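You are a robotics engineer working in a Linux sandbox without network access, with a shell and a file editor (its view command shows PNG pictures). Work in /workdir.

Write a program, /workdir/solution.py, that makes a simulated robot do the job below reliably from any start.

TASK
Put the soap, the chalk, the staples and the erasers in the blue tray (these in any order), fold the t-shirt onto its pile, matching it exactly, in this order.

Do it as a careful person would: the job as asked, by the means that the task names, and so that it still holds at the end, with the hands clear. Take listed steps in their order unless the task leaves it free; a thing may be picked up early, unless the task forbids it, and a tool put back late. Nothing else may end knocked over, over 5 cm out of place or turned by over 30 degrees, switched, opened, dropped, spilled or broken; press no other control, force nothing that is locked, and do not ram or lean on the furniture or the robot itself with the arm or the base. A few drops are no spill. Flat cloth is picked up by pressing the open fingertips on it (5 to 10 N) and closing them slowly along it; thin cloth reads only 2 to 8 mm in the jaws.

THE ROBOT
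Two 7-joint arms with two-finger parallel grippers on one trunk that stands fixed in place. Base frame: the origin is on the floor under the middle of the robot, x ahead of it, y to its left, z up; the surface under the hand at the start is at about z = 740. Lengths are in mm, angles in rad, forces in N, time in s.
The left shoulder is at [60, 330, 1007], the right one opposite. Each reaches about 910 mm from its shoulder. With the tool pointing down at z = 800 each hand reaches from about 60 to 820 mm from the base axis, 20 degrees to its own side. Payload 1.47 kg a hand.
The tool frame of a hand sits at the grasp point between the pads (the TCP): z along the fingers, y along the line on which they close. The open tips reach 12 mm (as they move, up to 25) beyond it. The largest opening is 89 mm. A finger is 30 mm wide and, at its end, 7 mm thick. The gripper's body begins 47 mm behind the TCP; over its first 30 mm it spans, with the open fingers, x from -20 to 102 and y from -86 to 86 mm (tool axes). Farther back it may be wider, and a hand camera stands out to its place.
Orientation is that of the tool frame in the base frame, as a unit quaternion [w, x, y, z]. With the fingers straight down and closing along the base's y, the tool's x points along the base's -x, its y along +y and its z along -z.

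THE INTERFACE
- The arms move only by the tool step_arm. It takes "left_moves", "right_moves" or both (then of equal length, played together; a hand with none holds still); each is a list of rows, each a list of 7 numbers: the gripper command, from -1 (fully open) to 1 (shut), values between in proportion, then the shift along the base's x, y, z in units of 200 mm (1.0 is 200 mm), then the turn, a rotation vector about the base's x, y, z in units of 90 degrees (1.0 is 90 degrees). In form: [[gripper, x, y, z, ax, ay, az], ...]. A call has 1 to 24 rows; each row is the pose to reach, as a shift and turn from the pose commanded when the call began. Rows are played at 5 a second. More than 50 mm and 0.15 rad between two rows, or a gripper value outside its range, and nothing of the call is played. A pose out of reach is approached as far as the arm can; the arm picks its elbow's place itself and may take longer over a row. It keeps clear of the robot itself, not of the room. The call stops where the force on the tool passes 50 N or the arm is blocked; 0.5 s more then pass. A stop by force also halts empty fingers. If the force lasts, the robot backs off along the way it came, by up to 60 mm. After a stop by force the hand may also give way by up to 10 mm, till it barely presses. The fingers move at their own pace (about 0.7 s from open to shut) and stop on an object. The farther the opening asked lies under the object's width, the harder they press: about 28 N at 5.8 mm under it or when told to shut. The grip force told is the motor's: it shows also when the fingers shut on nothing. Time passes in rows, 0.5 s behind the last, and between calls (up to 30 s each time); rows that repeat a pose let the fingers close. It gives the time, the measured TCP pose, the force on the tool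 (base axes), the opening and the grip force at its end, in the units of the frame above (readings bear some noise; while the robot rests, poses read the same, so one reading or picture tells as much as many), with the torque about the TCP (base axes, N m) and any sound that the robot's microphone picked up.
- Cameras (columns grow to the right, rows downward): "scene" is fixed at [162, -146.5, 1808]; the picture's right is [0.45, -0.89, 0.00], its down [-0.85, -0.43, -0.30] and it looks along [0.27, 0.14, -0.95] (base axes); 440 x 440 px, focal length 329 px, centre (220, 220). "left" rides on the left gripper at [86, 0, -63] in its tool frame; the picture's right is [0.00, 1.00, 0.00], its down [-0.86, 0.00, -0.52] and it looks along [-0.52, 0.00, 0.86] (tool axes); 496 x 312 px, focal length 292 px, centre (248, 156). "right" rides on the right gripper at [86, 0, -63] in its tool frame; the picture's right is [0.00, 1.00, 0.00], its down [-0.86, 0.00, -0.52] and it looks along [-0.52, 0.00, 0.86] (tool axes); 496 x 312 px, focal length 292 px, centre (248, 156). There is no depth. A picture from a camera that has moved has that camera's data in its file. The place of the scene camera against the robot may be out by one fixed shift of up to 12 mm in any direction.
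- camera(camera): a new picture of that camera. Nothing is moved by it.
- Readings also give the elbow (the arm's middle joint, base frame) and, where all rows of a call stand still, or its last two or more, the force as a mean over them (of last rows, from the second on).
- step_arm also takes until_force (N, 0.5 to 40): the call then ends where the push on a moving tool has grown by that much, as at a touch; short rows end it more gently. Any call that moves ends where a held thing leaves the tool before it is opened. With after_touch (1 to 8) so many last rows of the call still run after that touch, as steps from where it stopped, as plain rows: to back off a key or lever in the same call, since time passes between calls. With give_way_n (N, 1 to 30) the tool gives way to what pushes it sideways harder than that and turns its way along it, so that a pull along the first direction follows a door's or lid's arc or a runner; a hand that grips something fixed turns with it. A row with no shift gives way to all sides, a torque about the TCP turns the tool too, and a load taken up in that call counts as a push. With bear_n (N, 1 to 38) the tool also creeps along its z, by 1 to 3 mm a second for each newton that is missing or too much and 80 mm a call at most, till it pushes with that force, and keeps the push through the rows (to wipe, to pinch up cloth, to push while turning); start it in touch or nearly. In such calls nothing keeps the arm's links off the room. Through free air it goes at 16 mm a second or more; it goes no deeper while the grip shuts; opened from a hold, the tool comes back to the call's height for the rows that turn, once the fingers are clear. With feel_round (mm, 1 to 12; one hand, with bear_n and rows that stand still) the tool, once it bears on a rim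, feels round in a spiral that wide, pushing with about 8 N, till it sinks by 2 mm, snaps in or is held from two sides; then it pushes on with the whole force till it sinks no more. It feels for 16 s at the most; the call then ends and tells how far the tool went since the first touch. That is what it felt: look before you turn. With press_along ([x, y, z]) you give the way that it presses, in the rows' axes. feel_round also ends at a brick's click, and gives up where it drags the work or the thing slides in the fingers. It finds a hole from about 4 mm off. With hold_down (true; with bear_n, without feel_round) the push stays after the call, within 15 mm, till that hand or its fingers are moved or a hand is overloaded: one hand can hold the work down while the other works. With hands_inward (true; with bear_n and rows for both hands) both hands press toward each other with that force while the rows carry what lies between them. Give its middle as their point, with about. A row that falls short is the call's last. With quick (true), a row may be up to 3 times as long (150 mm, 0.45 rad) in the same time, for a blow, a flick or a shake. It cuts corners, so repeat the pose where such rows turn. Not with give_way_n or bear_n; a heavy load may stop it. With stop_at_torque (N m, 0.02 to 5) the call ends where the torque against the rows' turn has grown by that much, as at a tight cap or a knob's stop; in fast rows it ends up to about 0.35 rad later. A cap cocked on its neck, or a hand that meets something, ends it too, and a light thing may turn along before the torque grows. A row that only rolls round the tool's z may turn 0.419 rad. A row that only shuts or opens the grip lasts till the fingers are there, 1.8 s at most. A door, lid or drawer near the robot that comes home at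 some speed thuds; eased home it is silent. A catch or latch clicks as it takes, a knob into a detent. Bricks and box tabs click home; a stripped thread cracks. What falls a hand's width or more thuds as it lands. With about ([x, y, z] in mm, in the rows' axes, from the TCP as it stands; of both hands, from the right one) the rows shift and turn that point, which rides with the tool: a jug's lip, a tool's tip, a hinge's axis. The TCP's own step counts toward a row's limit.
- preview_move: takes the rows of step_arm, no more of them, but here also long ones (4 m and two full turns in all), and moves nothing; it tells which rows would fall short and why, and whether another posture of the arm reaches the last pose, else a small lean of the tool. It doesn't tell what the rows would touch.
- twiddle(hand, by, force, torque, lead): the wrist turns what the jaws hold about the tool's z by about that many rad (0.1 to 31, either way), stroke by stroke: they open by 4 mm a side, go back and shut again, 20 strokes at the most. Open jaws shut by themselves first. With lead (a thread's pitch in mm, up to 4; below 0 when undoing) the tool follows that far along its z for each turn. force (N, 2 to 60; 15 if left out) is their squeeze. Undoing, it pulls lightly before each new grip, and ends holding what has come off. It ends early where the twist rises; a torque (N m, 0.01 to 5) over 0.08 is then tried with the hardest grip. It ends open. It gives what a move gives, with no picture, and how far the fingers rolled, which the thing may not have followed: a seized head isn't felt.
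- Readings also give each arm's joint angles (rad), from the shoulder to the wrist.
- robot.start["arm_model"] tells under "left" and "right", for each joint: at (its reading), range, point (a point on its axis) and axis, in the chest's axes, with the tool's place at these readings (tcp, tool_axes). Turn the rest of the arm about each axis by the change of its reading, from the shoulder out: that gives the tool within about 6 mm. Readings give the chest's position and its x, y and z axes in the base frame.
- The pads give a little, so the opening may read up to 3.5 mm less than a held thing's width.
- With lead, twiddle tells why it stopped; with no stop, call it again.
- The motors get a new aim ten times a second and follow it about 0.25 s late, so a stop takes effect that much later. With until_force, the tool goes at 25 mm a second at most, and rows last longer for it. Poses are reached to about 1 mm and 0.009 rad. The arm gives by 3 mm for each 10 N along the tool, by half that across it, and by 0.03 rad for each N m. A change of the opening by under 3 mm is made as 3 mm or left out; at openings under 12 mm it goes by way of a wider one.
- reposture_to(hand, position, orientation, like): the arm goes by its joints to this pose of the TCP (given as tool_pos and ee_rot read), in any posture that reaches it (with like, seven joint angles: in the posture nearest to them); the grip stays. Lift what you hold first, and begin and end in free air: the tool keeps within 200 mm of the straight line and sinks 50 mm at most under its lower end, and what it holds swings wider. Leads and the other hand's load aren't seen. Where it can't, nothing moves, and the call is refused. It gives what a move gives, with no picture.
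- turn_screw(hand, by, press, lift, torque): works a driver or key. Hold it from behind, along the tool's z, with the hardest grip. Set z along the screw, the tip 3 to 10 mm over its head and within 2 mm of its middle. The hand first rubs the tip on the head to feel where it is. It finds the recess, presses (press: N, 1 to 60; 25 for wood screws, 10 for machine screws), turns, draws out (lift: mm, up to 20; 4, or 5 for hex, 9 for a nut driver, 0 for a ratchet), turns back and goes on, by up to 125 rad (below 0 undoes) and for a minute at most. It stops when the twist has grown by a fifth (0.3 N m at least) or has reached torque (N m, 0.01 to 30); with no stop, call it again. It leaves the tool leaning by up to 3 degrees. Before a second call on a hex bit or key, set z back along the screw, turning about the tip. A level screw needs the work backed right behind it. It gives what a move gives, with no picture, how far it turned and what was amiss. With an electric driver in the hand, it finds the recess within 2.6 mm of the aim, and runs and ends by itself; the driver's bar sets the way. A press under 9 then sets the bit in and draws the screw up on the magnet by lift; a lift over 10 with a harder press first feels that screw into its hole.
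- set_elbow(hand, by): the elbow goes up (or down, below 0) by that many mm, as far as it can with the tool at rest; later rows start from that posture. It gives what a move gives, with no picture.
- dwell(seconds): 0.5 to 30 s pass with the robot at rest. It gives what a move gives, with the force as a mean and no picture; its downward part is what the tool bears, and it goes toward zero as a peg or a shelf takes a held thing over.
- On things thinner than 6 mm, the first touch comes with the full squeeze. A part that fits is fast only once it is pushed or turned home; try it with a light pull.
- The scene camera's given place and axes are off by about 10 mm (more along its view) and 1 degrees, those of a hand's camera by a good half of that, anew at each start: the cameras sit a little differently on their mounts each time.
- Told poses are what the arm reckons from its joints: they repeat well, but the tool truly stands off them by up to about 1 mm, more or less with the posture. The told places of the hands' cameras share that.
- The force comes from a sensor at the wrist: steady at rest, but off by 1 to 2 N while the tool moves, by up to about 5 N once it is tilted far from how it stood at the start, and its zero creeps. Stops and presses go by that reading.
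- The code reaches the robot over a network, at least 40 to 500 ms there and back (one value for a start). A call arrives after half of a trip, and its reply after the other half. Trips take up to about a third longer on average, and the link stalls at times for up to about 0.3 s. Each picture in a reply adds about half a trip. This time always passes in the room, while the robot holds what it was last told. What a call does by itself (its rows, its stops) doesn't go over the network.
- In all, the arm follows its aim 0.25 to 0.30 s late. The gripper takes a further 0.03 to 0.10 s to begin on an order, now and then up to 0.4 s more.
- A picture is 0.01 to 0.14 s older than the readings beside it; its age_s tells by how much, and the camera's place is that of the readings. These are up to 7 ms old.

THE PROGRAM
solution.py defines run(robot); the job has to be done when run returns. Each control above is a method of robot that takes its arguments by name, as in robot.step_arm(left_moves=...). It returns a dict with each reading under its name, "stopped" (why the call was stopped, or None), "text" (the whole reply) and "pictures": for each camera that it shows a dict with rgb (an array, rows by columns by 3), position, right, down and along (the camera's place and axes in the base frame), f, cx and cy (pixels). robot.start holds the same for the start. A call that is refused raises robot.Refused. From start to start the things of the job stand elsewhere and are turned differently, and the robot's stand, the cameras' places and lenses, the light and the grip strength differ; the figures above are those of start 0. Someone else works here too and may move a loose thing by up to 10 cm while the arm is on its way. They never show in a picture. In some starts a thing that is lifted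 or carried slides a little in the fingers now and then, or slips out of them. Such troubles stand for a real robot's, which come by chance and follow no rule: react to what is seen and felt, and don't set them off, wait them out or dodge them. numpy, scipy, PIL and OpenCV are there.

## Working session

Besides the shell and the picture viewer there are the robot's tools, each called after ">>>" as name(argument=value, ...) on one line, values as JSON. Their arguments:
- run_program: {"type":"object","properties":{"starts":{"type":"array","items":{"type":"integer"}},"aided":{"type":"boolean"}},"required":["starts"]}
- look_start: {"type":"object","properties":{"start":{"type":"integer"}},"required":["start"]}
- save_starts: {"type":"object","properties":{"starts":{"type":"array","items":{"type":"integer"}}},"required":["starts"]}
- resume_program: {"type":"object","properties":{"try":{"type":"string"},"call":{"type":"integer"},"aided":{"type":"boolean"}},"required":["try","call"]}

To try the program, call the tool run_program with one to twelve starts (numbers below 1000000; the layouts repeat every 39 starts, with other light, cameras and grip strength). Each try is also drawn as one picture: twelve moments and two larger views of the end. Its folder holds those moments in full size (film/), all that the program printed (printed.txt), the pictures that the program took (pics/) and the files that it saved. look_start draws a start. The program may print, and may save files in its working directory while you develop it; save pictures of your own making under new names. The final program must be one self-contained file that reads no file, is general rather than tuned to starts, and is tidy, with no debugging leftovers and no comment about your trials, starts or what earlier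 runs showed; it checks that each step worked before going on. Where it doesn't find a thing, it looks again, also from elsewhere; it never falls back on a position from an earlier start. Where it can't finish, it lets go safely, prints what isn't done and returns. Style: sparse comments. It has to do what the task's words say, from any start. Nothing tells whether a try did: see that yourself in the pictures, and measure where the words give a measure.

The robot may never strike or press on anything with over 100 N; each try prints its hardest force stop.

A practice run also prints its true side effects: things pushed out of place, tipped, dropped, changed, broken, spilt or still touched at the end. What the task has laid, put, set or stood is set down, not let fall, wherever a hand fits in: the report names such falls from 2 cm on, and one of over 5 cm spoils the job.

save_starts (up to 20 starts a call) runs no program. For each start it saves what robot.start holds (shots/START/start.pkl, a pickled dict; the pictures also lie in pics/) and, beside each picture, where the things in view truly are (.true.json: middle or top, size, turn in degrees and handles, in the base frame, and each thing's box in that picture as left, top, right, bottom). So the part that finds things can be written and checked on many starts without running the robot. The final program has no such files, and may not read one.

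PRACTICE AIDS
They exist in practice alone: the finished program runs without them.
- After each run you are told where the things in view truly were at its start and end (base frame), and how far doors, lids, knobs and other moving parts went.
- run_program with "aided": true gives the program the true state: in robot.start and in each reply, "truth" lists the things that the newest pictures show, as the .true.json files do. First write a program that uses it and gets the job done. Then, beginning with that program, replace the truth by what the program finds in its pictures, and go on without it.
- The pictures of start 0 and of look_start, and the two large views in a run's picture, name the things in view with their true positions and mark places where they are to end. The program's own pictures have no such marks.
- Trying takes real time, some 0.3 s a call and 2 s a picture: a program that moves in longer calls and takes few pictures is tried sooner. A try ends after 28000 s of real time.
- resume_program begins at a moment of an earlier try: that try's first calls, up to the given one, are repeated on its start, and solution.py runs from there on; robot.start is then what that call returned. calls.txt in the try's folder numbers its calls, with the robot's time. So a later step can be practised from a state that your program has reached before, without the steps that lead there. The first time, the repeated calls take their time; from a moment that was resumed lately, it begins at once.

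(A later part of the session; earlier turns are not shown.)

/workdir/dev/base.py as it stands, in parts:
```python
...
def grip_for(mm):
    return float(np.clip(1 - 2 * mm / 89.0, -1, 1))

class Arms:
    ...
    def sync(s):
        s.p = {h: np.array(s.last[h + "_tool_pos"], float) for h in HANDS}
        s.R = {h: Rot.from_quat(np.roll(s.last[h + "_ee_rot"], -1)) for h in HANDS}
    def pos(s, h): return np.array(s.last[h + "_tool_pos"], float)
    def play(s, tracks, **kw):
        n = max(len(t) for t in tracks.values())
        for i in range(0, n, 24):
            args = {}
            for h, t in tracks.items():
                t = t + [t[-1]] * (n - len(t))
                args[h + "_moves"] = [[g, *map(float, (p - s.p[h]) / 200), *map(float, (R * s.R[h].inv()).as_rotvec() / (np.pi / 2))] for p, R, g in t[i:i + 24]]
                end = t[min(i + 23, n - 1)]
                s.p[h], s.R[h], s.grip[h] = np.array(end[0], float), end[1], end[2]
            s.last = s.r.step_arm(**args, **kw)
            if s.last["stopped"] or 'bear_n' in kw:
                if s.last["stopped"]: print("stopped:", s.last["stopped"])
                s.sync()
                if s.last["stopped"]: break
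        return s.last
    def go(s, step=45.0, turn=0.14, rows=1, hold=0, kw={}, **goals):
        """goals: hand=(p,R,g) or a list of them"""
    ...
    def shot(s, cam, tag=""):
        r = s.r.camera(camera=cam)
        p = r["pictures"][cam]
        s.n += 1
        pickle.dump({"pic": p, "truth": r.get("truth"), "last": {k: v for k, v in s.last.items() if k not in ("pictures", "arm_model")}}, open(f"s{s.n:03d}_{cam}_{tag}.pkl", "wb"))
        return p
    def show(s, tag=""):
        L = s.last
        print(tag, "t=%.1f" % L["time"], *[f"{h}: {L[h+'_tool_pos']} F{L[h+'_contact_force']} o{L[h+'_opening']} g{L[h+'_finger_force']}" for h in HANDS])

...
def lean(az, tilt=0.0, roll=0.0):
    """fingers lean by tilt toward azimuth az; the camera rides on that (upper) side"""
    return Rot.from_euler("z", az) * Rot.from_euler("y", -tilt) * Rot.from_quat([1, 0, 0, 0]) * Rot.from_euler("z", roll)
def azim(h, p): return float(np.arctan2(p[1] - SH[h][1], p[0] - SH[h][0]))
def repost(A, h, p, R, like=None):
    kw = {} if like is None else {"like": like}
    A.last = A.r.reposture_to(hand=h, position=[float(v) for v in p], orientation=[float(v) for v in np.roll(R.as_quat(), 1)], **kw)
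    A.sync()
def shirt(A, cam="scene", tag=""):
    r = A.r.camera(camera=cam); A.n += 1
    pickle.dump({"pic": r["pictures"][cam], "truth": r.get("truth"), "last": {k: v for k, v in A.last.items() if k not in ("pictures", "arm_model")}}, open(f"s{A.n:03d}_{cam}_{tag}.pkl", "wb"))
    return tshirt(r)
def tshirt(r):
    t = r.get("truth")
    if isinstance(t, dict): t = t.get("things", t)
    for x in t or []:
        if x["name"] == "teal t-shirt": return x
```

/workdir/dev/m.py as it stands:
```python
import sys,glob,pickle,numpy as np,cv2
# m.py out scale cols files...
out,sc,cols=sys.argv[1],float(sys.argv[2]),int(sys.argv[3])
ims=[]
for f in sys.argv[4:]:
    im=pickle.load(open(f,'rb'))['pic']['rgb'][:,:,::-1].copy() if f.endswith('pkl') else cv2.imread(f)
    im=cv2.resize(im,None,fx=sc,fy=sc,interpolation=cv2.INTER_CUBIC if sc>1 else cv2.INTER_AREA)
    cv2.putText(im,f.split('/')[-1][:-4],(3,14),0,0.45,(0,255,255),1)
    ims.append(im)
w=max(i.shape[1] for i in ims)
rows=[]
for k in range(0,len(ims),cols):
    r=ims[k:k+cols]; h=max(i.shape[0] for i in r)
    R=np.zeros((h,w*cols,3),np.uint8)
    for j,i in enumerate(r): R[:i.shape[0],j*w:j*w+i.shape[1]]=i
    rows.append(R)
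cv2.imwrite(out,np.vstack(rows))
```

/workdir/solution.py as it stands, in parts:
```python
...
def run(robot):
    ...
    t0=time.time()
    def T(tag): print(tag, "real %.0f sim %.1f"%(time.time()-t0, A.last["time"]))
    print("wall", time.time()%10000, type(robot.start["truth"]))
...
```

>>> run_program(starts=[0,1,2,3], aided=true)

```text
start 0: the program ran to its end; ended at 20 s after 15 calls; force stops 0; side effects: soft tee is still touched; picture: runs/005_start0/film.png
truly, at the start (base frame, mm): soap middle [382.0, 377.0, 754.0], turned -98.0 degrees; soft tray top [518.0, -132.0, 744.0], turned -88.0 degrees; chalk middle [403.0, 259.0, 752.0], turned -92.0 degrees; staples middle [369.0, 123.0, 753.0], turned -116.0 degrees; erasers middle [397.0, 20.0, 755.0], turned -94.0 degrees; teal t-shirt middle [597.0, 204.0, 772.0], its own corners (two of the hem, then the upper outer ends) [[676.0, 209.0, 741.0], [604.0, 200.0, 741.0], [547.0, 302.0, 741.0], [652.0, 127.0, 741.0]], the middle of its top edge [513.0, 226.0, 745.0], 20% lying open; blue tray middle [518.0, -132.0, 755.0], turned -88.0 degrees
truly, at the end (base frame, mm): soap middle [382.0, 377.0, 754.0], turned -98.0 degrees; soft tray top [518.0, -132.0, 744.0], turned -88.0 degrees; chalk middle [403.0, 259.0, 752.0], turned -92.0 degrees; staples middle [369.0, 123.0, 753.0], turned -116.0 degrees; erasers middle [397.0, 20.0, 755.0], turned -94.0 degrees; teal t-shirt middle [589.0, 217.0, 790.0], its own corners (two of the hem, then the upper outer ends) [[676.0, 211.0, 741.0], [593.0, 220.0, 741.0], [554.0, 288.0, 879.0], [652.0, 127.0, 741.0]], the middle of its top edge [503.0, 233.0, 743.0], 20% lying open; folded teal t-shirt middle [534.0, 561.0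, 779.0], turned -81.0 degrees; folded teal t-shirt middle [545.0, 572.0, 758.0], turned -84.0 degrees; pile board middle [531.0, 565.0, 744.0], turned -82.0 degrees; blue tray middle [518.0, -132.0, 755.0], turned -88.0 degrees
wall 8515.77847313881 <class 'list'>
[0.871, -0.592, -0.51, 2.351, -0.445, 1.07, 0.564] [-0.901, -1.094, 0.747, 2.424, 0.778, 1.384, -0.443]
repost real 9 sim 7.5
above real 20 sim 9.9
touch t=11.1 left: [555.5, 286.0, 770.6] F[0.3, 0.1, 1.8] o50.4 g0.5 right: [399.7, -249.9, 1050.0] F[-0.3, 0.3, 0.1] o88.9 g0.1
touch real 31 sim 11.1
pinch t=14.1 left: [557.2, 285.3, 769.8] F[-0.3, -1.5, 7.7] o5.2 g28.3 right: [399.6, -250.0, 1050.0] F[0.0, 0.2, 0.2] o88.9 g0.0
pinch real 66 sim 14.1
lifted t=16.5 left: [554.0, 286.4, 908.1] F[-0.1, -0.3, -0.1] o4.7 g28.2 right: [312.6, -221.2, 1107.6] F[-1.2, 0.8, 0.6] o88.9 g0.1
lift real 92 sim 16.5
{'name': 'teal t-shirt', 'centre': [589.0, 217.0, 790.0], 'corners': [[477.0, 258.0, 742.0], [668.0, 105.0, 743.0], [695.0, 207.0, 741.0], [544.0, 309.0, 818.0]], 'top_z': 914.0, 'own_corners': [[676.0, 211.0, 741.0], [593.0, 220.0, 741.0], [554.0, 288.0, 880.0], [652.0, 127.0, 741.0]], 'lies_open': 0.2, 'neck': [503.0, 233.0, 743.0]}
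{'name': 'teal t-shirt', 'centre': [589.0, 217.0, 790.0], 'corners': [[477.0, 258.0, 742.0], [668.0, 105.0, 743.0], [695.0, 207.0, 741.0], [544.0, 309.0, 817.0]], 'top_z': 913.0, 'own_corners': [[676.0, 211.0, 741.0], [593.0, 220.0, 741.0], [554.0, 288.0, 879.0], [652.0, 127.0, 741.0]], 'lies_open': 0.2, 'neck': [503.0, 233.0, 743.0]}
{'name': 'teal t-shirt', 'centre': [589.0, 217.0, 790.0], 'corners': [[477.0, 258.0, 742.0], [668.0, 105.0, 743.0], [695.0, 207.0, 741.0], [544.0, 309.0, 817.0]], 'top_z': 913.0, 'own_corners': [[676.0, 211.0, 741.0], [593.0, 220.0, 741.0], [554.0, 288.0, 879.0], [652.0, 127.0, 741.0]], 'lies_open': 0.2, 'neck': [503.0, 233.0, 743.0]}
{'name': 'teal t-shirt', 'centre': [589.0, 217.0, 790.0], 'corners': [[477.0, 258.0, 742.0], [668.0, 105.0, 743.0], [695.0, 207.0, 741.0], [544.0, 309.0, 817.0]], 'top_z': 913.0, 'own_corners': [[676.0, 211.0, 741.0], [593.0, 220.0, 741.0], [554.0, 288.0, 879.0], [652.0, 127.0, 741.0]], 'lies_open': 0.2, 'neck': [503.0, 233.0, 743.0]}
end real 119 sim 20.2

start 1: the program ran to its end; ended at 25 s after 15 calls; force stops 0; side effects: soft tee is still touched; picture: runs/005_start1/film.png
truly, at the start (base frame, mm): soap middle [297.0, 427.0, 754.0], turned -95.0 degrees; soft tray top [458.0, -50.0, 744.0], turned -95.0 degrees; chalk middle [294.0, 284.0, 752.0], turned -103.0 degrees; staples middle [258.0, 185.0, 753.0], turned -102.0 degrees; erasers middle [265.0, 45.0, 755.0], turned -72.0 degrees; teal t-shirt middle [500.0, 276.0, 775.0], its own corners (two of the hem, then the upper outer ends) [[507.0, 320.0, 741.0], [527.0, 270.0, 742.0], [509.0, 161.0, 741.0], [442.0, 316.0, 741.0]], the middle of its top edge [499.0, 247.0, 796.0], 18% lying open; blue tray middle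 [458.0, -50.0, 755.0], turned -95.0 degrees
truly, at the end (base frame, mm): soap middle [297.0, 427.0, 754.0], turned -95.0 degrees; soft tray top [458.0, -50.0, 744.0], turned -95.0 degrees; chalk middle [294.0, 284.0, 752.0], turned -103.0 degrees; staples middle [258.0, 185.0, 753.0], turned -102.0 degrees; erasers middle [265.0, 45.0, 755.0], turned -72.0 degrees; teal t-shirt middle [504.0, 262.0, 792.0], its own corners (two of the hem, then the upper outer ends) [[507.0, 320.0, 741.0], [530.0, 249.0, 742.0], [506.0, 175.0, 878.0], [442.0, 316.0, 741.0]], the middle of its top edge [509.0, 222.0, 846.0], 20% lying open; blue tray middle [458.0, -50.0, 755.0], turned -95.0 degrees; folded teal t-shirt middle [429.0, 592.0, 779.0], turned -89.0 degrees
wall 8514.289883613586 <class 'list'>
[0.866, -0.588, -0.503, 2.351, -0.445, 1.072, 0.565] [-0.902, -1.094, 0.745, 2.426, 0.777, 1.382, -0.445]
repost real 8 sim 7.2
above real 18 sim 9.4
touch t=10.7 left: [507.5, 178.5, 770.9] F[-0.5, -0.2, 2.6] o50.0 g0.4 right: [400.2, -250.1, 1050.3] F[-0.1, 0.2, -0.2] o88.7 g0.0
touch real 29 sim 10.7
pinch t=18.4 left: [509.3, 179.1, 771.9] F[-0.5, 1.8, 6.9] o7.1 g9.1 right: [400.1, -250.1, 1050.4] F[-0.1, 0.1, 0.0] o88.7 g0.0
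pinch real 116 sim 18.4
lifted t=20.9 left: [506.2, 178.6, 908.7] F[0.1, 0.1, -0.5] o6.5 g6.4 right: [312.3, -220.8, 1108.2] F[-0.1, 0.1, 0.4] o88.7 g0.1
lift real 146 sim 20.9
{'name': 'teal t-shirt', 'centre': [504.0, 262.0, 792.0], 'corners': [[398.0, 278.0, 748.0], [532.0, 157.0, 890.0], [613.0, 245.0, 742.0], [500.0, 368.0, 747.0]], 'top_z': 903.0, 'own_corners': [[507.0, 320.0, 741.0], [530.0, 249.0, 742.0], [506.0, 175.0, 878.0], [442.0, 316.0, 741.0]], 'lies_open': 0.2, 'neck': [510.0, 222.0, 846.0]}
{'name': 'teal t-shirt', 'centre': [504.0, 262.0, 792.0], 'corners': [[398.0, 278.0, 748.0], [532.0, 157.0, 890.0], [613.0, 245.0, 742.0], [500.0, 368.0, 747.0]], 'top_z': 903.0, 'own_corners': [[507.0, 320.0, 741.0], [530.0, 249.0, 742.0], [506.0, 175.0, 878.0], [442.0, 316.0, 741.0]], 'lies_open': 0.2, 'neck': [509.0, 222.0, 846.0]}
{'name': 'teal t-shirt', 'centre': [504.0, 262.0, 792.0], 'corners': [[398.0, 278.0, 748.0], [532.0, 157.0, 890.0], [613.0, 245.0, 742.0], [500.0, 368.0, 747.0]], 'top_z': 903.0, 'own_corners': [[507.0, 320.0, 741.0], [530.0, 249.0, 742.0], [506.0, 175.0, 878.0], [442.0, 316.0, 741.0]], 'lies_open': 0.2, 'neck': [509.0, 222.0, 846.0]}
{'name': 'teal t-shirt', 'centre': [504.0, 262.0, 792.0], 'corners': [[398.0, 278.0, 748.0], [532.0, 157.0, 890.0], [613.0, 245.0, 742.0], [500.0, 368.0, 747.0]], 'top_z': 903.0, 'own_corners': [[507.0, 320.0, 741.0], [530.0, 249.0, 742.0], [506.0, 175.0, 878.0], [442.0, 316.0, 741.0]], 'lies_open': 0.2, 'neck': [509.0, 222.0, 846.0]}
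end real 175 sim 24.7

start 2: the program ran to its end; ended at 29 s after 15 calls; force stops 0; side effects: soft tee is still touched; picture: runs/005_start2/film.png
truly, at the start (base frame, mm): soap middle [404.0, 337.0, 754.0], turned -122.0 degrees; soft tray top [606.0, -154.0, 744.0], turned -95.0 degrees; chalk middle [417.0, 225.0, 752.0], turned -69.0 degrees; staples middle [449.0, 102.0, 753.0], turned -66.0 degrees; erasers middle [464.0, -5.0, 755.0], turned -99.0 degrees; teal t-shirt middle [653.0, 172.0, 772.0], its own corners (two of the hem, then the upper outer ends) [[574.0, 168.0, 741.0], [646.0, 177.0, 741.0], [702.0, 74.0, 741.0], [598.0, 249.0, 741.0]], the middle of its top edge [737.0, 150.0, 745.0], 21% lying open; blue tray middle [606.0, -154.0, 755.0], turned -95.0 degrees; soft goods tote middle [762.0, -390.0, 785.0], turned -90.0 degrees
truly, at the end (base frame, mm): soap middle [404.0, 337.0, 754.0], turned -122.0 degrees; soft tray top [606.0, -154.0, 744.0], turned -95.0 degrees; chalk middle [417.0, 225.0, 752.0], turned -69.0 degrees; staples middle [449.0, 102.0, 753.0], turned -66.0 degrees; erasers middle [464.0, -5.0, 755.0], turned -99.0 degrees; teal t-shirt middle [668.0, 147.0, 797.0], its own corners (two of the hem, then the upper outer ends) [[591.0, 125.0, 742.0], [690.0, 69.0, 766.0], [691.0, 88.0, 876.0], [598.0, 249.0, 741.0]], the middle of its top edge [760.0, 138.0, 744.0], 22% lying open; blue tray middle [606.0, -154.0, 755.0], turned -95.0 degrees
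wall 8516.935179948807 <class 'list'>
[0.873, -0.592, -0.511, 2.349, -0.445, 1.073, 0.56] [-0.901, -1.094, 0.745, 2.426, 0.778, 1.384, -0.442]
repost real 10 sim 8.0
above real 29 sim 11.7
touch t=13.2 left: [694.4, 89.3, 770.2] F[0.0, 0.2, 1.9] o50.3 g0.1 right: [399.9, -249.9, 1050.1] F[0.1, -0.3, 0.2] o88.8 g0.1
touch real 41 sim 13.2
pinch t=20.6 left: [695.6, 89.6, 769.9] F[-0.6, 0.6, 6.8] o6.3 g7.2 right: [399.8, -249.9, 1050.2] F[0.2, -0.4, 0.1] o88.8 g0.0
pinch real 122 sim 20.6
lifted t=23.5 left: [693.5, 89.9, 905.5] F[-0.1, -0.2, -0.8] o4.4 g20.0 right: [313.0, -221.1, 1108.2] F[0.4, -0.3, 0.2] o88.8 g0.0
lift real 151 sim 23.5
{'name': 'teal t-shirt', 'centre': [669.0, 147.0, 797.0], 'corners': [[554.0, 212.0, 749.0], [655.0, 38.0, 856.0], [779.0, 107.0, 742.0], [583.0, 271.0, 744.0]], 'top_z': 912.0, 'own_corners': [[591.0, 125.0, 742.0], [692.0, 70.0, 766.0], [691.0, 88.0, 877.0], [598.0, 249.0, 741.0]], 'lies_open': 0.22, 'neck': [760.0, 138.0, 744.0]}
{'name': 'teal t-shirt', 'centre': [668.0, 147.0, 797.0], 'corners': [[554.0, 212.0, 749.0], [654.0, 38.0, 856.0], [779.0, 107.0, 742.0], [583.0, 271.0, 744.0]], 'top_z': 912.0, 'own_corners': [[591.0, 125.0, 742.0], [690.0, 69.0, 766.0], [691.0, 88.0, 876.0], [598.0, 249.0, 741.0]], 'lies_open': 0.22, 'neck': [760.0, 138.0, 744.0]}
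{'name': 'teal t-shirt', 'centre': [668.0, 147.0, 797.0], 'corners': [[554.0, 212.0, 749.0], [654.0, 38.0, 856.0], [779.0, 107.0, 742.0], [583.0, 271.0, 744.0]], 'top_z': 912.0, 'own_corners': [[591.0, 125.0, 742.0], [690.0, 69.0, 766.0], [691.0, 88.0, 876.0], [598.0, 249.0, 741.0]], 'lies_open': 0.22, 'neck': [760.0, 138.0, 744.0]}
{'name': 'teal t-shirt', 'centre': [668.0, 147.0, 797.0], 'corners': [[554.0, 212.0, 749.0], [654.0, 38.0, 856.0], [779.0, 107.0, 742.0], [583.0, 271.0, 744.0]], 'top_z': 912.0, 'own_corners': [[591.0, 125.0, 742.0], [690.0, 69.0, 766.0], [691.0, 88.0, 876.0], [598.0, 249.0, 741.0]], 'lies_open': 0.22, 'neck': [760.0, 138.0, 744.0]}
end real 182 sim 28.2

start 3: the program ran to its end; ended at 21 s after 15 calls; force stops 0; side effects: soft tee is still touched; picture: runs/005_start3/film.png
truly, at the start (base frame, mm): soap middle [415.0, 314.0, 754.0], turned -76.0 degrees; soft tray top [574.0, -169.0, 744.0], turned -94.0 degrees; chalk middle [393.0, 202.0, 752.0], turned -95.0 degrees; staples middle [427.0, 103.0, 753.0], turned -86.0 degrees; erasers middle [392.0, -13.0, 755.0], turned -85.0 degrees; teal t-shirt middle [650.0, 150.0, 775.0], its own corners (two of the hem, then the upper outer ends) [[643.0, 106.0, 741.0], [623.0, 156.0, 742.0], [640.0, 266.0, 741.0], [708.0, 110.0, 741.0]], the middle of its top edge [651.0, 180.0, 796.0], 18% lying open; blue tray middle [574.0, -169.0, 755.0], turned -94.0 degrees; folded teal t-shirt middle [565.0, 502.0, 779.0], turned -92.0 degrees
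truly, at the end (base frame, mm): soap middle [415.0, 314.0, 754.0], turned -76.0 degrees; soft tray top [574.0, -169.0, 744.0], turned -94.0 degrees; chalk middle [393.0, 202.0, 752.0], turned -95.0 degrees; staples middle [427.0, 103.0, 753.0], turned -86.0 degrees; erasers middle [392.0, -13.0, 755.0], turned -85.0 degrees; teal t-shirt middle [645.0, 164.0, 792.0], its own corners (two of the hem, then the upper outer ends) [[643.0, 106.0, 741.0], [618.0, 176.0, 742.0], [640.0, 251.0, 877.0], [709.0, 111.0, 741.0]], the middle of its top edge [643.0, 206.0, 854.0], 20% lying open; folded teal t-shirt middle [565.0, 502.0, 779.0], turned -92.0 degrees; folded teal t-shirt middle [575.0, 502.0, 758.0], turned -95.0 degrees; pile board middle [562.0, 506.0, 744.0], turned -93.0 degrees; blue tray middle [574.0, -169.0, 755.0], turned -94.0 degrees
wall 8513.835843324661 <class 'list'>
[0.873, -0.586, -0.508, 2.346, -0.443, 1.077, 0.562] [-0.904, -1.096, 0.745, 2.424, 0.778, 1.386, -0.443]
repost real 9 sim 7.5
above real 18 sim 10.0
touch t=11.2 left: [641.8, 247.8, 770.7] F[-0.6, 0.2, 3.2] o50.4 g0.5 right: [400.0, -250.3, 1049.8] F[-0.1, 0.0, -0.1] o88.8 g0.0
touch real 29 sim 11.2
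pinch t=14.3 left: [643.4, 247.1, 772.4] F[-0.3, -0.8, 7.0] o4.8 g27.7 right: [399.9, -250.3, 1049.8] F[-0.3, -0.1, -0.1] o88.8 g0.1
pinch real 64 sim 14.3
lifted t=16.9 left: [640.0, 248.5, 907.7] F[0.0, 0.0, -0.7] o4.8 g28.0 right: [312.6, -220.8, 1108.7] F[-0.2, -0.1, -0.4] o88.8 g0.0
lift real 94 sim 16.9
{'name': 'teal t-shirt', 'centre': [645.0, 164.0, 792.0], 'corners': [[536.0, 169.0, 742.0], [650.0, 58.0, 747.0], [751.0, 151.0, 748.0], [613.0, 271.0, 884.0]], 'top_z': 900.0, 'own_corners': [[643.0, 106.0, 741.0], [618.0, 176.0, 742.0], [640.0, 251.0, 877.0], [709.0, 111.0, 741.0]], 'lies_open': 0.2, 'neck': [643.0, 206.0, 854.0]}
{'name': 'teal t-shirt', 'centre': [645.0, 164.0, 792.0], 'corners': [[536.0, 169.0, 742.0], [650.0, 58.0, 747.0], [751.0, 151.0, 748.0], [613.0, 271.0, 883.0]], 'top_z': 899.0, 'own_corners': [[643.0, 106.0, 741.0], [618.0, 176.0, 742.0], [640.0, 251.0, 877.0], [709.0, 111.0, 741.0]], 'lies_open': 0.2, 'neck': [643.0, 206.0, 854.0]}
{'name': 'teal t-shirt', 'centre': [645.0, 164.0, 792.0], 'corners': [[536.0, 169.0, 742.0], [650.0, 58.0, 747.0], [751.0, 151.0, 748.0], [613.0, 271.0, 883.0]], 'top_z': 899.0, 'own_corners': [[643.0, 106.0, 741.0], [618.0, 176.0, 742.0], [640.0, 251.0, 877.0], [709.0, 111.0, 741.0]], 'lies_open': 0.2, 'neck': [643.0, 206.0, 854.0]}
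{'name': 'teal t-shirt', 'centre': [645.0, 164.0, 792.0], 'corners': [[536.0, 169.0, 742.0], [650.0, 58.0, 747.0], [751.0, 151.0, 748.0], [613.0, 271.0, 883.0]], 'top_z': 899.0, 'own_corners': [[643.0, 106.0, 741.0], [618.0, 176.0, 742.0], [640.0, 251.0, 877.0], [709.0, 111.0, 741.0]], 'lies_open': 0.2, 'neck': [643.0, 206.0, 854.0]}
end real 123 sim 20.8
```

```bash
cd /workdir; cat > dev/kin.py <<'E'
import numpy as np, pickle
from scipy.spatial.transform import Rotation as Rot
from scipy.optimize import least_squares
M=pickle.load(open('/workdir/shots/0/start.pkl','rb'))['arm_model']
def fk(h,q):
    m=M[h]; R=np.eye(3); t=np.zeros(3); pts=[]
    for a,p,ax,qi in zip(m['at'],m['point'],m['axis'],q):
        p=np.array(p); ax=np.array(ax); ax=ax/np.linalg.norm(ax)
        pts.append(R@p+t+[0,0,1007])
        Q=Rot.from_rotvec(ax*(qi-a)).as_matrix()
        t=R@(p-Q@p)+t; R=R@Q
    return R@np.array(m['tcp'])+t+[0,0,1007], R@np.array(m['tool_axes']).T, np.array(pts)
def ik(h,p,R,q0=None):
    lo,hi=np.array(M[h]['range']).T
    q0=np.array([0,-0.3,0,1.5,0,1.3,0] if q0 is None else q0,float)
    def f(q):
        P,Rr,_=fk(h,q)
        return np.r_[P-p,200*(Rot.from_matrix(Rr)*R.inv()).as_rotvec(),0.5*(q-q0)]
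    r=least_squares(f,np.clip(q0,lo+.03,hi-.03),bounds=(lo+.02,hi-.02))
    return r.x,np.linalg.norm(r.fun[:6]),fk(h,r.x)[2]
if __name__=='__main__':
    np.set_printoptions(precision=2,suppress=True,linewidth=150)
    for h in M:
        for q in ([0,0,0,0,0,0,0],[0,0,0,1.57,0,1.57,0],[0.5,0,0,1.57,0,1.57,0],[0,0.5,0,1.57,0,1.57,0],[0,0,0,2.8,0,1.57,0]):
            P,R,pts=fk(h,q); print(h,q,P,R[:,2],R[:,0],'elbow',pts[3],'wrist',pts[4],np.linalg.norm(pts[4]-pts[0]))
E
python3 dev/kin.py
python3 - <<'E'
import re
s=open('/workdir/dev/base.py').read()
s=s.replace('''            if s.last["stopped"] or 'bear_n' in kw:
                if s.last["stopped"]: print("stopped:", s.last["stopped"])
                s.sync()
                if s.last["stopped"]: break
''','''            short = max(np.linalg.norm(s.pos(h) - s.p[h]) for h in tracks) > 8 and 'bear_n' not in kw
            if s.last["stopped"] or 'bear_n' in kw or short:
                if s.last["stopped"] or short: print("stopped:", s.last["stopped"], "| short", short, [l for l in s.last["text"].split("\\n") if not l.startswith(("left_","right_","chest","time"))], s.last["left_joint angles"], s.last["right_joint angles"])
                s.sync()
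                if s.last["stopped"] or short: break
''')
open('/workdir/dev/base.py','w').write(s)
E
python3 dev/m.py v/a.png 0.8 4 runs/005_start[0-3]/s00[12]*.pkl
```

```text
left [0, 0, 0, 0, 0, 0, 0] [ -40.88  330.03 1889.37] [-0. -0.  1.] [-1.  0. -0.] elbow [ 112.47  329.97 1300.04] wrist [  35.02  330.02 1642.63] 636.1241511034945
left [0, 0, 0, 1.57, 0, 1.57, 0] [ 531.29  330.03 1131.15] [ 0. -0. -1.] [1. 0. 0.] elbow [ 112.47  329.97 1300.04] wrist [ 455.    330.02 1377.76] 541.7436350145547
left [0.5, 0, 0, 1.57, 0, 1.57, 0] [ 473.61  104.08 1131.15] [ 0. -0. -1.] [ 0.88 -0.48  0.  ] elbow [ 106.03  304.82 1300.04] wrist [ 406.65  140.64 1377.76] 541.7436350145548
left [0, 0.5, 0, 1.57, 0, 1.57, 0] [533.11 330.03 890.  ] [-0.48 -0.   -0.88] [ 0.88  0.   -0.48] elbow [ 246.54  329.98 1239.01] wrist [ 584.39  330.02 1143.  ] 541.7436350145548
left [0, 0, 0, 2.8, 0, 1.57, 0] [ 93.27 330.   848.86] [-0.94 -0.   -0.34] [ 0.34 -0.   -0.94] elbow [ 112.47  329.97 1300.04] wrist [ 300.2   329.99 1003.19] 240.23293833076409
right [0, 0, 0, 0, 0, 0, 0] [ -40.92 -329.99 1889.18] [-0. -0.  1.] [-1. -0. -0.] elbow [ 112.52 -330.01 1299.95] wrist [  34.99 -330.   1642.44] 635.9269369672878
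right [0, 0, 0, 1.57, 0, 1.57, 0] [ 531.25 -330.01 1131.13] [ 0.  0. -1.] [ 1. -0.  0.] elbow [ 112.52 -330.01 1299.95] wrist [ 454.94 -330.03 1377.75] 541.6977143399923
right [0.5, 0, 0, 1.57, 0, 1.57, 0] [ 473.56 -104.08 1131.13] [ 0.  0. -1.] [0.88 0.48 0.  ] elbow [ 106.1  -304.83 1299.95] wrist [ 406.61 -140.68 1377.75] 541.6977143399923
right [0, 0.5, 0, 1.57, 0, 1.57, 0] [ 533.07 -330.01  890.  ] [-0.48  0.   -0.88] [ 0.88 -0.   -0.48] elbow [ 246.54 -330.01 1238.91] wrist [ 584.34 -330.03 1143.02] 541.6977143399924
right [0, 0, 0, 2.8, 0, 1.57, 0] [  93.36 -329.99  848.88] [-0.94  0.   -0.34] [ 0.34 -0.   -0.94] elbow [ 112.52 -330.01 1299.95] wrist [ 300.3  -330.03 1003.23] 240.3258603361463
```

View /workdir/v/a.png

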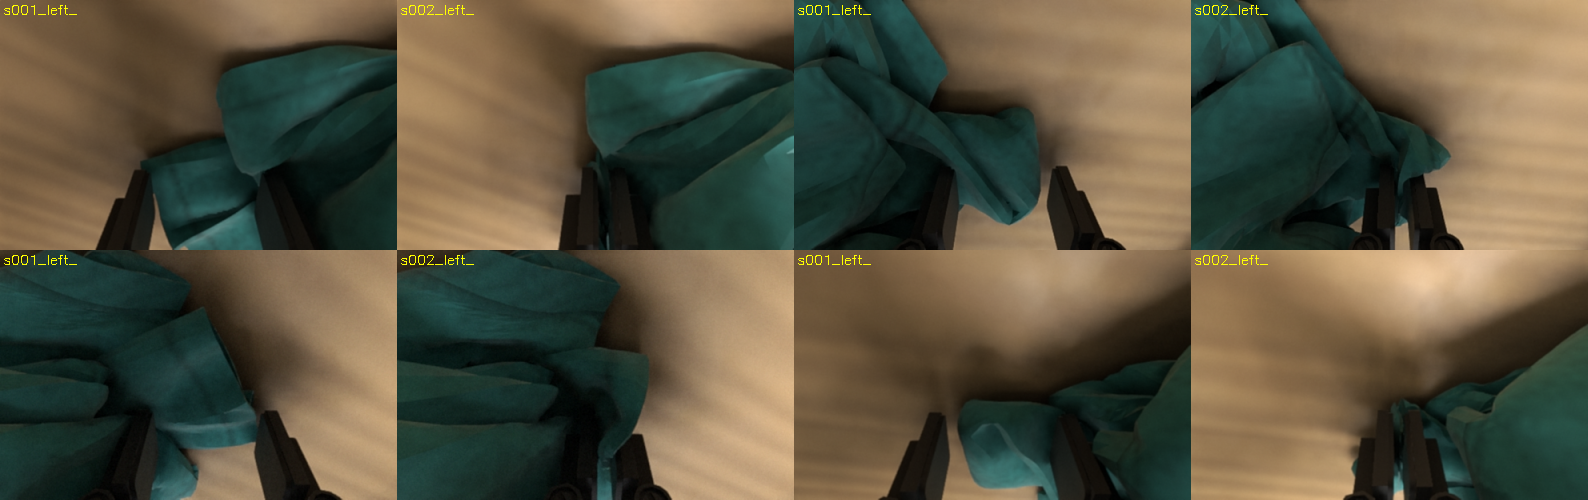

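```bash
cd /workdir; cat > dev/e3.py <<'E'
def run(robot):
    A = Arms(robot)
    t0=time.time()
    def T(tag): A.show(tag+" real %.0f"%(time.time()-t0))
    def P(S): print("   ", S and (S["own_corners"], S["neck"], S["lies_open"]))
    S=tshirt(robot.start)
    c=np.array(S["centre"])
    repost(A,"left",[450,250,1050],lean(0,0.3),like=[0.2,-0.3,0,1.3,0,1.3,0])
    repost(A,"right",[400,-250,1050],lean(0,0.3),like=[0.2,-0.3,0,1.3,0,1.3,0])
    g=np.array(S["own_corners"][2]); d=(g-c)[:2]; d/=np.linalg.norm(d)
    g[:2]-=d*18
    az=np.arctan2(d[1],d[0])+np.pi/2
    az=(az+np.pi/2)%np.pi-np.pi/2
    LOOK=([450,-380,1020],lean(1.35,1.57+0.3),-1)
    A.go(left=[([g[0],g[1],900],lean(az),grip_for(50)),([g[0],g[1],768],)])
    T("above")
    A.grip["left"]=grip_for(50)
    A.go(left=(None,None,1),rows=1,kw=dict(bear_n=7)); T("pinch")
    H=np.array([500,100,1400.])
    A.go(left=[([g[0],g[1],1000],None,1),(H,lean(azim("left",H),1.2),1)], right=LOOK)
    T("lifted")
    for i in range(2):
        S=shirt(A,"right"); P(S)
        if i==0: A.last=robot.dwell(seconds=0.5)
    S=shirt(A,"scene") or S; P(S)
    C=np.array(S["own_corners"]); low=C[np.argmin(C[:,2])]
    R=lean(0.9,1.15); z=R.apply([0,0,1.])
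    tgt=low+[0,0,22]
    A.go(right=[(tgt-150*z,R,-1)]); T("pre"); S=shirt(A,"right"); P(S)
    C=np.array(S["own_corners"]); low=C[np.argmin(C[:,2])]; tgt=low+[0,0,22]
    A.go(right=[(tgt,R,-1)]); A.go(right=(None,None,1)); T("grab"); A.shot("right")
    D=np.linalg.norm(A.p["left"]-A.p["right"]); print("D",D)
    m=np.array([500,80,1200.])
    A.go(left=(m+[0,D/2-15,0],lean(-0.5,0.9),1), right=(m-[0,D/2-15,0],lean(0.6,0.9),1)); T("both")
    S=shirt(A,"scene"); P(S); A.shot("left"); A.shot("right")
    A.go(left=(A.p["left"]+[0,15,0],),right=(A.p["right"]-[0,15,0],)); T("stretch")
    A.go(left=(A.p["left"]+[0,8,0],),right=(A.p["right"]-[0,8,0],)); T("stretch")
    S=shirt(A,"scene"); P(S)
E
cat dev/base.py dev/e3.py > solution.py
```

```text
(no output)
```

>>> run_program(starts=[2,4,7,17], aided=true)

```text
start 2: the program ran to its end; ended at 45 s after 22 calls; force stops 0; side effects: soft tee is still touched; picture: runs/006_start2/film.png
truly, at the start (base frame, mm): soap middle [404.0, 337.0, 754.0], turned -122.0 degrees; soft tray top [606.0, -154.0, 744.0], turned -95.0 degrees; chalk middle [417.0, 225.0, 752.0], turned -69.0 degrees; staples middle [449.0, 102.0, 753.0], turned -66.0 degrees; erasers middle [464.0, -5.0, 755.0], turned -99.0 degrees; teal t-shirt middle [653.0, 172.0, 772.0], its own corners (two of the hem, then the upper outer ends) [[574.0, 168.0, 741.0], [646.0, 177.0, 741.0], [702.0, 74.0, 741.0], [598.0, 249.0, 741.0]], the middle of its top edge [737.0, 150.0, 745.0], 21% lying open; blue tray middle [606.0, -154.0, 755.0], turned -95.0 degrees; soft goods tote middle [762.0, -390.0, 785.0], turned -90.0 degrees
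truly, at the end (base frame, mm): soap middle [404.0, 337.0, 754.0], turned -122.0 degrees; soft tray top [606.0, -154.0, 744.0], turned -95.0 degrees; chalk middle [417.0, 225.0, 752.0], turned -69.0 degrees; staples middle [449.0, 102.0, 753.0], turned -66.0 degrees; erasers middle [464.0, -5.0, 755.0], turned -99.0 degrees; teal t-shirt middle [531.0, 85.0, 1114.0], its own corners (two of the hem, then the upper outer ends) [[510.0, -124.0, 1168.0], [548.0, 36.0, 1071.0], [516.0, 277.0, 1175.0], [548.0, -29.0, 905.0]], the middle of its top edge [580.0, 123.0, 1072.0], 18% lying open
above real 21 t=11.6 left: [694.3, 89.3, 768.6] F[0.2, -0.5, 3.2] o50.0 g0.2 right: [400.0, -249.9, 1050.1] F[0.1, -0.4, 0.4] o88.8 g0.0
pinch real 90 t=17.3 left: [695.8, 90.2, 769.4] F[-1.4, 1.4, 7.0] o6.7 g7.5 right: [399.8, -249.9, 1050.2] F[0.1, -0.4, 0.4] o88.8 g0.2
lifted real 162 t=25.0 left: [498.4, 99.8, 1395.2] F[0.1, 0.6, 0.2] o5.9 g5.0 right: [450.3, -379.8, 1019.7] F[0.2, -0.1, 0.0] o88.8 g0.0
    ([[498.0, 106.0, 975.0], [567.0, 50.0, 1123.0], [523.0, 87.0, 1381.0], [578.0, 95.0, 974.0]], [505.0, 24.0, 1190.0], 0.12)
    ([[524.0, 95.0, 973.0], [586.0, 56.0, 1125.0], [523.0, 87.0, 1381.0], [607.0, 103.0, 978.0]], [517.0, 32.0, 1186.0], 0.11)
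    ([[510.0, 101.0, 973.0], [576.0, 53.0, 1124.0], [523.0, 87.0, 1381.0], [594.0, 98.0, 976.0]], [510.0, 29.0, 1188.0], 0.11)
pre real 195 t=29.9 left: [498.6, 99.4, 1395.0] F[0.0, 0.2, -0.3] o5.9 g5.2 right: [425.0, -6.7, 1055.3] F[0.1, -0.8, 0.0] o88.8 g0.0
    ([[511.0, 99.0, 973.0], [577.0, 54.0, 1124.0], [523.0, 87.0, 1381.0], [595.0, 100.0, 976.0]], [511.0, 29.0, 1188.0], 0.11)
grab real 236 t=37.5 left: [498.6, 99.6, 1395.1] F[0.0, 0.4, 0.0] o5.9 g5.8 right: [511.3, 98.7, 995.1] F[0.2, -0.2, 0.3] o3.7 g8.7
D 405.1505892874895
both real 257 t=40.9 left: [499.0, 267.3, 1196.4] F[-0.1, -0.1, 0.4] o5.9 g5.2 right: [500.0, -108.0, 1199.4] F[0.2, 0.5, 0.1] o3.7 g8.6
    ([[510.0, -102.0, 1168.0], [552.0, 3.0, 1107.0], [517.0, 255.0, 1175.0], [547.0, -41.0, 895.0]], [576.0, 90.0, 1066.0], 0.19)
stretch real 274 t=43.4 left: [498.3, 282.3, 1196.3] F[0.0, -0.7, 0.3] o5.9 g5.2 right: [500.1, -121.7, 1199.7] F[0.2, 0.8, 0.0] o3.3 g20.0
stretch real 280 t=44.4 left: [498.2, 289.9, 1195.7] F[0.2, -1.1, 0.0] o5.9 g5.4 right: [500.7, -130.4, 1199.5] F[0.5, 1.6, -0.3] o3.3 g19.9
    ([[510.0, -124.0, 1168.0], [549.0, 36.0, 1071.0], [516.0, 277.0, 1175.0], [547.0, -30.0, 905.0]], [579.0, 118.0, 1074.0], 0.18)

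start 4: the program ran to its end; ended at 39 s after 22 calls; force stops 0; side effects: soft tee is still touched; picture: runs/006_start4/film.png
truly, at the start (base frame, mm): soap middle [438.0, 266.0, 754.0], turned -75.0 degrees; soft tray top [589.0, -235.0, 744.0], turned -87.0 degrees; chalk middle [431.0, 164.0, 752.0], turned -96.0 degrees; staples middle [407.0, 6.0, 753.0], turned -85.0 degrees; erasers middle [403.0, -89.0, 755.0], turned -67.0 degrees; teal t-shirt middle [650.0, 126.0, 775.0], its own corners (two of the hem, then the upper outer ends) [[657.0, 170.0, 741.0], [677.0, 120.0, 742.0], [659.0, 11.0, 741.0], [592.0, 166.0, 741.0]], the middle of its top edge [649.0, 97.0, 796.0], 18% lying open; blue tray middle [589.0, -235.0, 755.0], turned -87.0 degrees; folded teal t-shirt middle [556.0, 455.0, 779.0], turned -90.0 degrees
truly, at the end (base frame, mm): soap middle [438.0, 266.0, 754.0], turned -75.0 degrees; soft tray top [589.0, -235.0, 744.0], turned -87.0 degrees; chalk middle [431.0, 164.0, 752.0], turned -96.0 degrees; staples middle [407.0, 6.0, 753.0], turned -85.0 degrees; erasers middle [403.0, -89.0, 755.0], turned -67.0 degrees; teal t-shirt middle [529.0, 82.0, 1117.0], its own corners (two of the hem, then the upper outer ends) [[501.0, -139.0, 1169.0], [512.0, 37.0, 1013.0], [516.0, 286.0, 1178.0], [532.0, -21.0, 940.0]], the middle of its top edge [537.0, 212.0, 1039.0], 19% lying open; folded teal t-shirt middle [556.0, 455.0, 779.0], turned -90.0 degrees
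above real 15 t=10.4 left: [658.8, 28.0, 769.7] F[0.6, -0.7, 6.2] o49.9 g1.1 right: [399.9, -250.0, 1050.2] F[-0.1, -1.1, 0.6] o88.9 g0.0
pinch real 86 t=16.1 left: [660.2, 28.9, 772.6] F[-0.6, 1.3, 6.5] o6.2 g8.3 right: [399.7, -250.0, 1050.2] F[-0.5, -1.1, 0.5] o88.9 g0.0
lifted real 152 t=23.2 left: [497.4, 100.8, 1395.6] F[-0.1, -0.1, -0.9] o4.7 g27.8 right: [450.3, -379.9, 1019.8] F[-1.8, -5.5, -0.3] o88.9 g0.1
    ([[506.0, 58.0, 958.0], [477.0, 113.0, 1120.0], [520.0, 86.0, 1386.0], [585.0, 126.0, 1007.0]], [498.0, 115.0, 1238.0], 0.1)
    ([[492.0, 66.0, 958.0], [478.0, 119.0, 1120.0], [520.0, 86.0, 1386.0], [585.0, 118.0, 1007.0]], [500.0, 118.0, 1238.0], 0.1)
    ([[495.0, 65.0, 958.0], [478.0, 119.0, 1120.0], [520.0, 86.0, 1386.0], [585.0, 119.0, 1007.0]], [500.0, 118.0, 1238.0], 0.1)
pre real 177 t=27.0 left: [497.5, 100.3, 1395.3] F[-0.3, 0.1, -1.0] o4.7 g27.2 right: [410.1, -42.7, 1040.2] F[-1.5, -4.6, 0.3] o88.9 g0.0
    ([[491.0, 60.0, 959.0], [472.0, 115.0, 1121.0], [520.0, 86.0, 1386.0], [578.0, 121.0, 1006.0]], [496.0, 115.0, 1239.0], 0.1)
grab real 214 t=34.2 left: [497.6, 100.1, 1395.6] F[0.2, 0.2, -0.7] o4.7 g28.0 right: [490.9, 60.0, 981.2] F[-1.6, -4.6, 0.5] o4.3 g5.6
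D 421.00118764678086
both real 231 t=36.3 left: [497.2, 275.4, 1194.9] F[-0.2, -0.3, -0.3] o4.7 g27.5 right: [500.3, -115.9, 1199.7] F[-1.0, -3.9, 0.6] o4.3 g6.2
    ([[501.0, -116.0, 1169.0], [508.0, 37.0, 1002.0], [516.0, 263.0, 1178.0], [526.0, -25.0, 930.0]], [522.0, 205.0, 1033.0], 0.21)
stretch real 241 t=37.6 left: [497.6, 290.3, 1195.5] F[-0.3, -0.3, -0.1] o4.7 g27.5 right: [499.8, -130.9, 1200.0] F[-1.2, -3.6, 0.8] o4.3 g5.9
stretch real 248 t=38.4 left: [497.4, 299.1, 1195.5] F[0.0, -0.4, -0.4] o4.7 g27.7 right: [500.2, -138.8, 1199.6] F[-1.2, -3.5, 0.4] o4.3 g5.5
    ([[501.0, -139.0, 1169.0], [516.0, 37.0, 1013.0], [516.0, 286.0, 1178.0], [530.0, -21.0, 940.0]], [536.0, 211.0, 1039.0], 0.2)

start 7: the program ran to its end; ended at 34 s after 22 calls; force stops 0; side effects: soft tee is still touched; picture: runs/006_start7/film.png
truly, at the start (base frame, mm): soap middle [373.0, 331.0, 754.0], turned -112.0 degrees; soft tray top [515.0, -185.0, 744.0], turned -90.0 degrees; chalk middle [377.0, 226.0, 752.0], turned -79.0 degrees; staples middle [368.0, 109.0, 753.0], turned -90.0 degrees; erasers middle [402.0, 4.0, 755.0], turned -55.0 degrees; teal t-shirt middle [603.0, 172.0, 772.0], its own corners (two of the hem, then the upper outer ends) [[524.0, 168.0, 741.0], [596.0, 177.0, 741.0], [652.0, 74.0, 741.0], [548.0, 249.0, 741.0]], the middle of its top edge [687.0, 150.0, 745.0], 21% lying open; blue tray middle [515.0, -185.0, 755.0], turned -90.0 degrees; soft goods tote middle [712.0, -390.0, 785.0], turned -90.0 degrees
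truly, at the end (base frame, mm): soap middle [373.0, 331.0, 754.0], turned -112.0 degrees; soft tray top [515.0, -185.0, 744.0], turned -90.0 degrees; chalk middle [377.0, 226.0, 752.0], turned -79.0 degrees; staples middle [368.0, 109.0, 753.0], turned -90.0 degrees; erasers middle [402.0, 4.0, 755.0], turned -55.0 degrees; teal t-shirt middle [524.0, 87.0, 1113.0], its own corners (two of the hem, then the upper outer ends) [[498.0, -130.0, 1172.0], [538.0, 40.0, 1052.0], [519.0, 277.0, 1177.0], [519.0, -22.0, 903.0]], the middle of its top edge [572.0, 136.0, 1058.0], 17% lying open
above real 14 t=10.0 left: [644.5, 89.7, 769.1] F[0.4, 0.3, 1.8] o50.0 g0.4 right: [400.3, -249.7, 1050.1] F[0.0, 0.2, -0.1] o88.7 g0.1
pinch real 39 t=12.1 left: [644.8, 89.3, 769.1] F[0.6, 0.0, 6.2] o4.4 g21.1 right: [400.2, -249.8, 1050.1] F[0.0, 0.1, 0.0] o88.7 g0.0
lifted real 107 t=18.7 left: [499.3, 100.0, 1394.6] F[-0.8, 0.1, -2.2] o4.1 g21.2 right: [449.6, -380.2, 1019.5] F[-0.3, -0.2, 0.4] o88.7 g0.0
    ([[473.0, 107.0, 979.0], [512.0, 34.0, 1132.0], [524.0, 87.0, 1384.0], [580.0, 64.0, 982.0]], [483.0, 33.0, 1201.0], 0.11)
    ([[477.0, 103.0, 978.0], [524.0, 33.0, 1132.0], [523.0, 87.0, 1385.0], [591.0, 74.0, 983.0]], [492.0, 33.0, 1199.0], 0.11)
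    ([[480.0, 105.0, 978.0], [520.0, 33.0, 1132.0], [523.0, 87.0, 1385.0], [591.0, 66.0, 984.0]], [489.0, 35.0, 1200.0], 0.11)
pre real 141 t=22.6 left: [499.1, 100.6, 1395.8] F[-0.8, 0.3, -1.9] o4.1 g21.1 right: [395.0, -2.9, 1060.5] F[0.0, 0.4, 0.1] o88.7 g0.2
    ([[489.0, 108.0, 977.0], [524.0, 38.0, 1131.0], [523.0, 87.0, 1385.0], [598.0, 74.0, 984.0]], [492.0, 36.0, 1198.0], 0.11)
grab real 188 t=29.7 left: [499.1, 100.5, 1395.7] F[-0.9, 0.4, -1.9] o4.1 g21.4 right: [489.1, 107.5, 999.2] F[-0.2, 0.2, 0.3] o3.2 g6.9
D 401.2306070079899
both real 205 t=31.8 left: [498.6, 266.1, 1195.6] F[-1.0, -0.5, -1.4] o4.1 g21.0 right: [500.2, -107.0, 1200.2] F[0.1, 0.5, -0.1] o3.2 g6.3
    ([[499.0, -109.0, 1173.0], [546.0, 31.0, 1036.0], [519.0, 254.0, 1177.0], [547.0, -31.0, 899.0]], [574.0, 132.0, 1037.0], 0.16)
stretch real 215 t=33.0 left: [499.0, 280.8, 1195.8] F[-0.9, -1.1, -0.8] o4.1 g21.1 right: [500.0, -120.0, 1199.8] F[-0.1, 1.3, -0.4] o3.2 g6.6
stretch real 221 t=33.8 left: [499.3, 289.2, 1194.9] F[-0.5, -1.4, -1.3] o4.1 g20.9 right: [499.8, -128.1, 1199.3] F[0.1, 2.0, -0.3] o3.6 g6.7
    ([[498.0, -130.0, 1172.0], [538.0, 40.0, 1052.0], [519.0, 277.0, 1177.0], [519.0, -22.0, 903.0]], [571.0, 135.0, 1058.0], 0.16)

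start 17: the program ran to its end; ended at 37 s after 22 calls; force stops 0; side effects: soft tee is still touched; picture: runs/006_start17/film.png
truly, at the start (base frame, mm): soap middle [459.0, 269.0, 754.0], turned -96.0 degrees; soft tray top [605.0, -220.0, 744.0], turned -94.0 degrees; chalk middle [386.0, 124.0, 752.0], turned -96.0 degrees; staples middle [401.0, 13.0, 753.0], turned -65.0 degrees; erasers middle [390.0, -92.0, 755.0], turned -92.0 degrees; teal t-shirt middle [647.0, 104.0, 772.0], its own corners (two of the hem, then the upper outer ends) [[726.0, 109.0, 741.0], [654.0, 100.0, 741.0], [598.0, 202.0, 741.0], [702.0, 27.0, 741.0]], the middle of its top edge [563.0, 126.0, 745.0], 20% lying open; blue tray middle [605.0, -220.0, 755.0], turned -94.0 degrees
truly, at the end (base frame, mm): soap middle [459.0, 269.0, 754.0], turned -96.0 degrees; soft tray top [605.0, -220.0, 744.0], turned -94.0 degrees; chalk middle [386.0, 124.0, 752.0], turned -96.0 degrees; staples middle [401.0, 13.0, 753.0], turned -65.0 degrees; erasers middle [390.0, -92.0, 755.0], turned -92.0 degrees; teal t-shirt middle [515.0, 126.0, 1141.0], its own corners (two of the hem, then the upper outer ends) [[587.0, 155.0, 1051.0], [554.0, 194.0, 1098.0], [521.0, 271.0, 1172.0], [515.0, -105.0, 1172.0]], the middle of its top edge [560.0, 96.0, 1057.0], 27% lying open
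above real 15 t=11.1 left: [607.0, 186.2, 768.9] F[0.7, -0.2, 5.6] o50.0 g1.3 right: [400.2, -250.2, 1050.2] F[0.5, -0.2, 0.6] o88.8 g0.1
pinch real 45 t=13.6 left: [608.3, 185.7, 769.9] F[0.6, 0.2, 7.0] o4.8 g27.9 right: [400.1, -250.3, 1050.2] F[0.2, -0.2, 0.4] o88.8 g0.1
lifted real 119 t=20.2 left: [497.3, 100.7, 1395.9] F[0.4, -0.2, -0.9] o4.4 g27.8 right: [449.7, -379.4, 1019.6] F[-1.3, -0.6, 1.3] o88.8 g0.1
    ([[618.0, 70.0, 1244.0], [576.0, 99.0, 1291.0], [526.0, 90.0, 1380.0], [552.0, -17.0, 1016.0]], [580.0, 119.0, 1181.0], 0.13)
    ([[617.0, 81.0, 1243.0], [574.0, 106.0, 1292.0], [526.0, 90.0, 1380.0], [571.0, 9.0, 1012.0]], [577.0, 132.0, 1182.0], 0.12)
    ([[619.0, 88.0, 1244.0], [575.0, 110.0, 1293.0], [526.0, 90.0, 1380.0], [581.0, 17.0, 1012.0]], [577.0, 138.0, 1184.0], 0.12)
pre real 159 t=24.5 left: [497.7, 100.8, 1396.1] F[-0.6, -0.1, -0.6] o4.4 g27.8 right: [495.7, -90.0, 1095.3] F[-0.5, -0.6, 1.3] o88.8 g0.1
    ([[619.0, 82.0, 1244.0], [575.0, 106.0, 1293.0], [526.0, 89.0, 1380.0], [573.0, 9.0, 1012.0]], [579.0, 133.0, 1183.0], 0.12)
grab real 210 t=32.1 left: [497.7, 100.6, 1396.1] F[0.1, -0.1, -1.0] o4.4 g27.9 right: [572.5, 9.9, 1034.2] F[-0.7, -0.3, 1.2] o3.0 g4.6
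D 384.1432024649141
both real 229 t=34.3 left: [497.8, 257.6, 1195.8] F[0.1, -0.3, -0.8] o4.4 g28.0 right: [499.2, -97.4, 1200.3] F[0.0, 0.4, 1.0] o3.0 g5.8
    ([[593.0, 151.0, 1041.0], [559.0, 186.0, 1089.0], [521.0, 248.0, 1172.0], [515.0, -83.0, 1172.0]], [572.0, 95.0, 1041.0], 0.28)
stretch real 244 t=36.0 left: [497.9, 273.0, 1195.6] F[-0.5, -0.8, -0.5] o4.4 g27.6 right: [499.6, -111.0, 1199.6] F[0.1, 0.2, 0.7] o3.3 g4.7
stretch real 250 t=36.9 left: [498.0, 280.9, 1196.2] F[0.1, -0.6, -0.2] o4.4 g28.0 right: [499.4, -119.1, 1199.4] F[0.1, 0.3, 0.8] o3.3 g5.3
    ([[588.0, 156.0, 1052.0], [555.0, 194.0, 1098.0], [521.0, 271.0, 1172.0], [515.0, -104.0, 1172.0]], [562.0, 96.0, 1057.0], 0.27)
```

```bash
cd /workdir; python3 dev/m.py v/a.png 0.9 4 $(for s in 2 4 7 17; do ls runs/006_start$s/s00[2458]*.pkl | head -3; ls runs/006_start$s/s009*; done)
```

```text
(no output)
```

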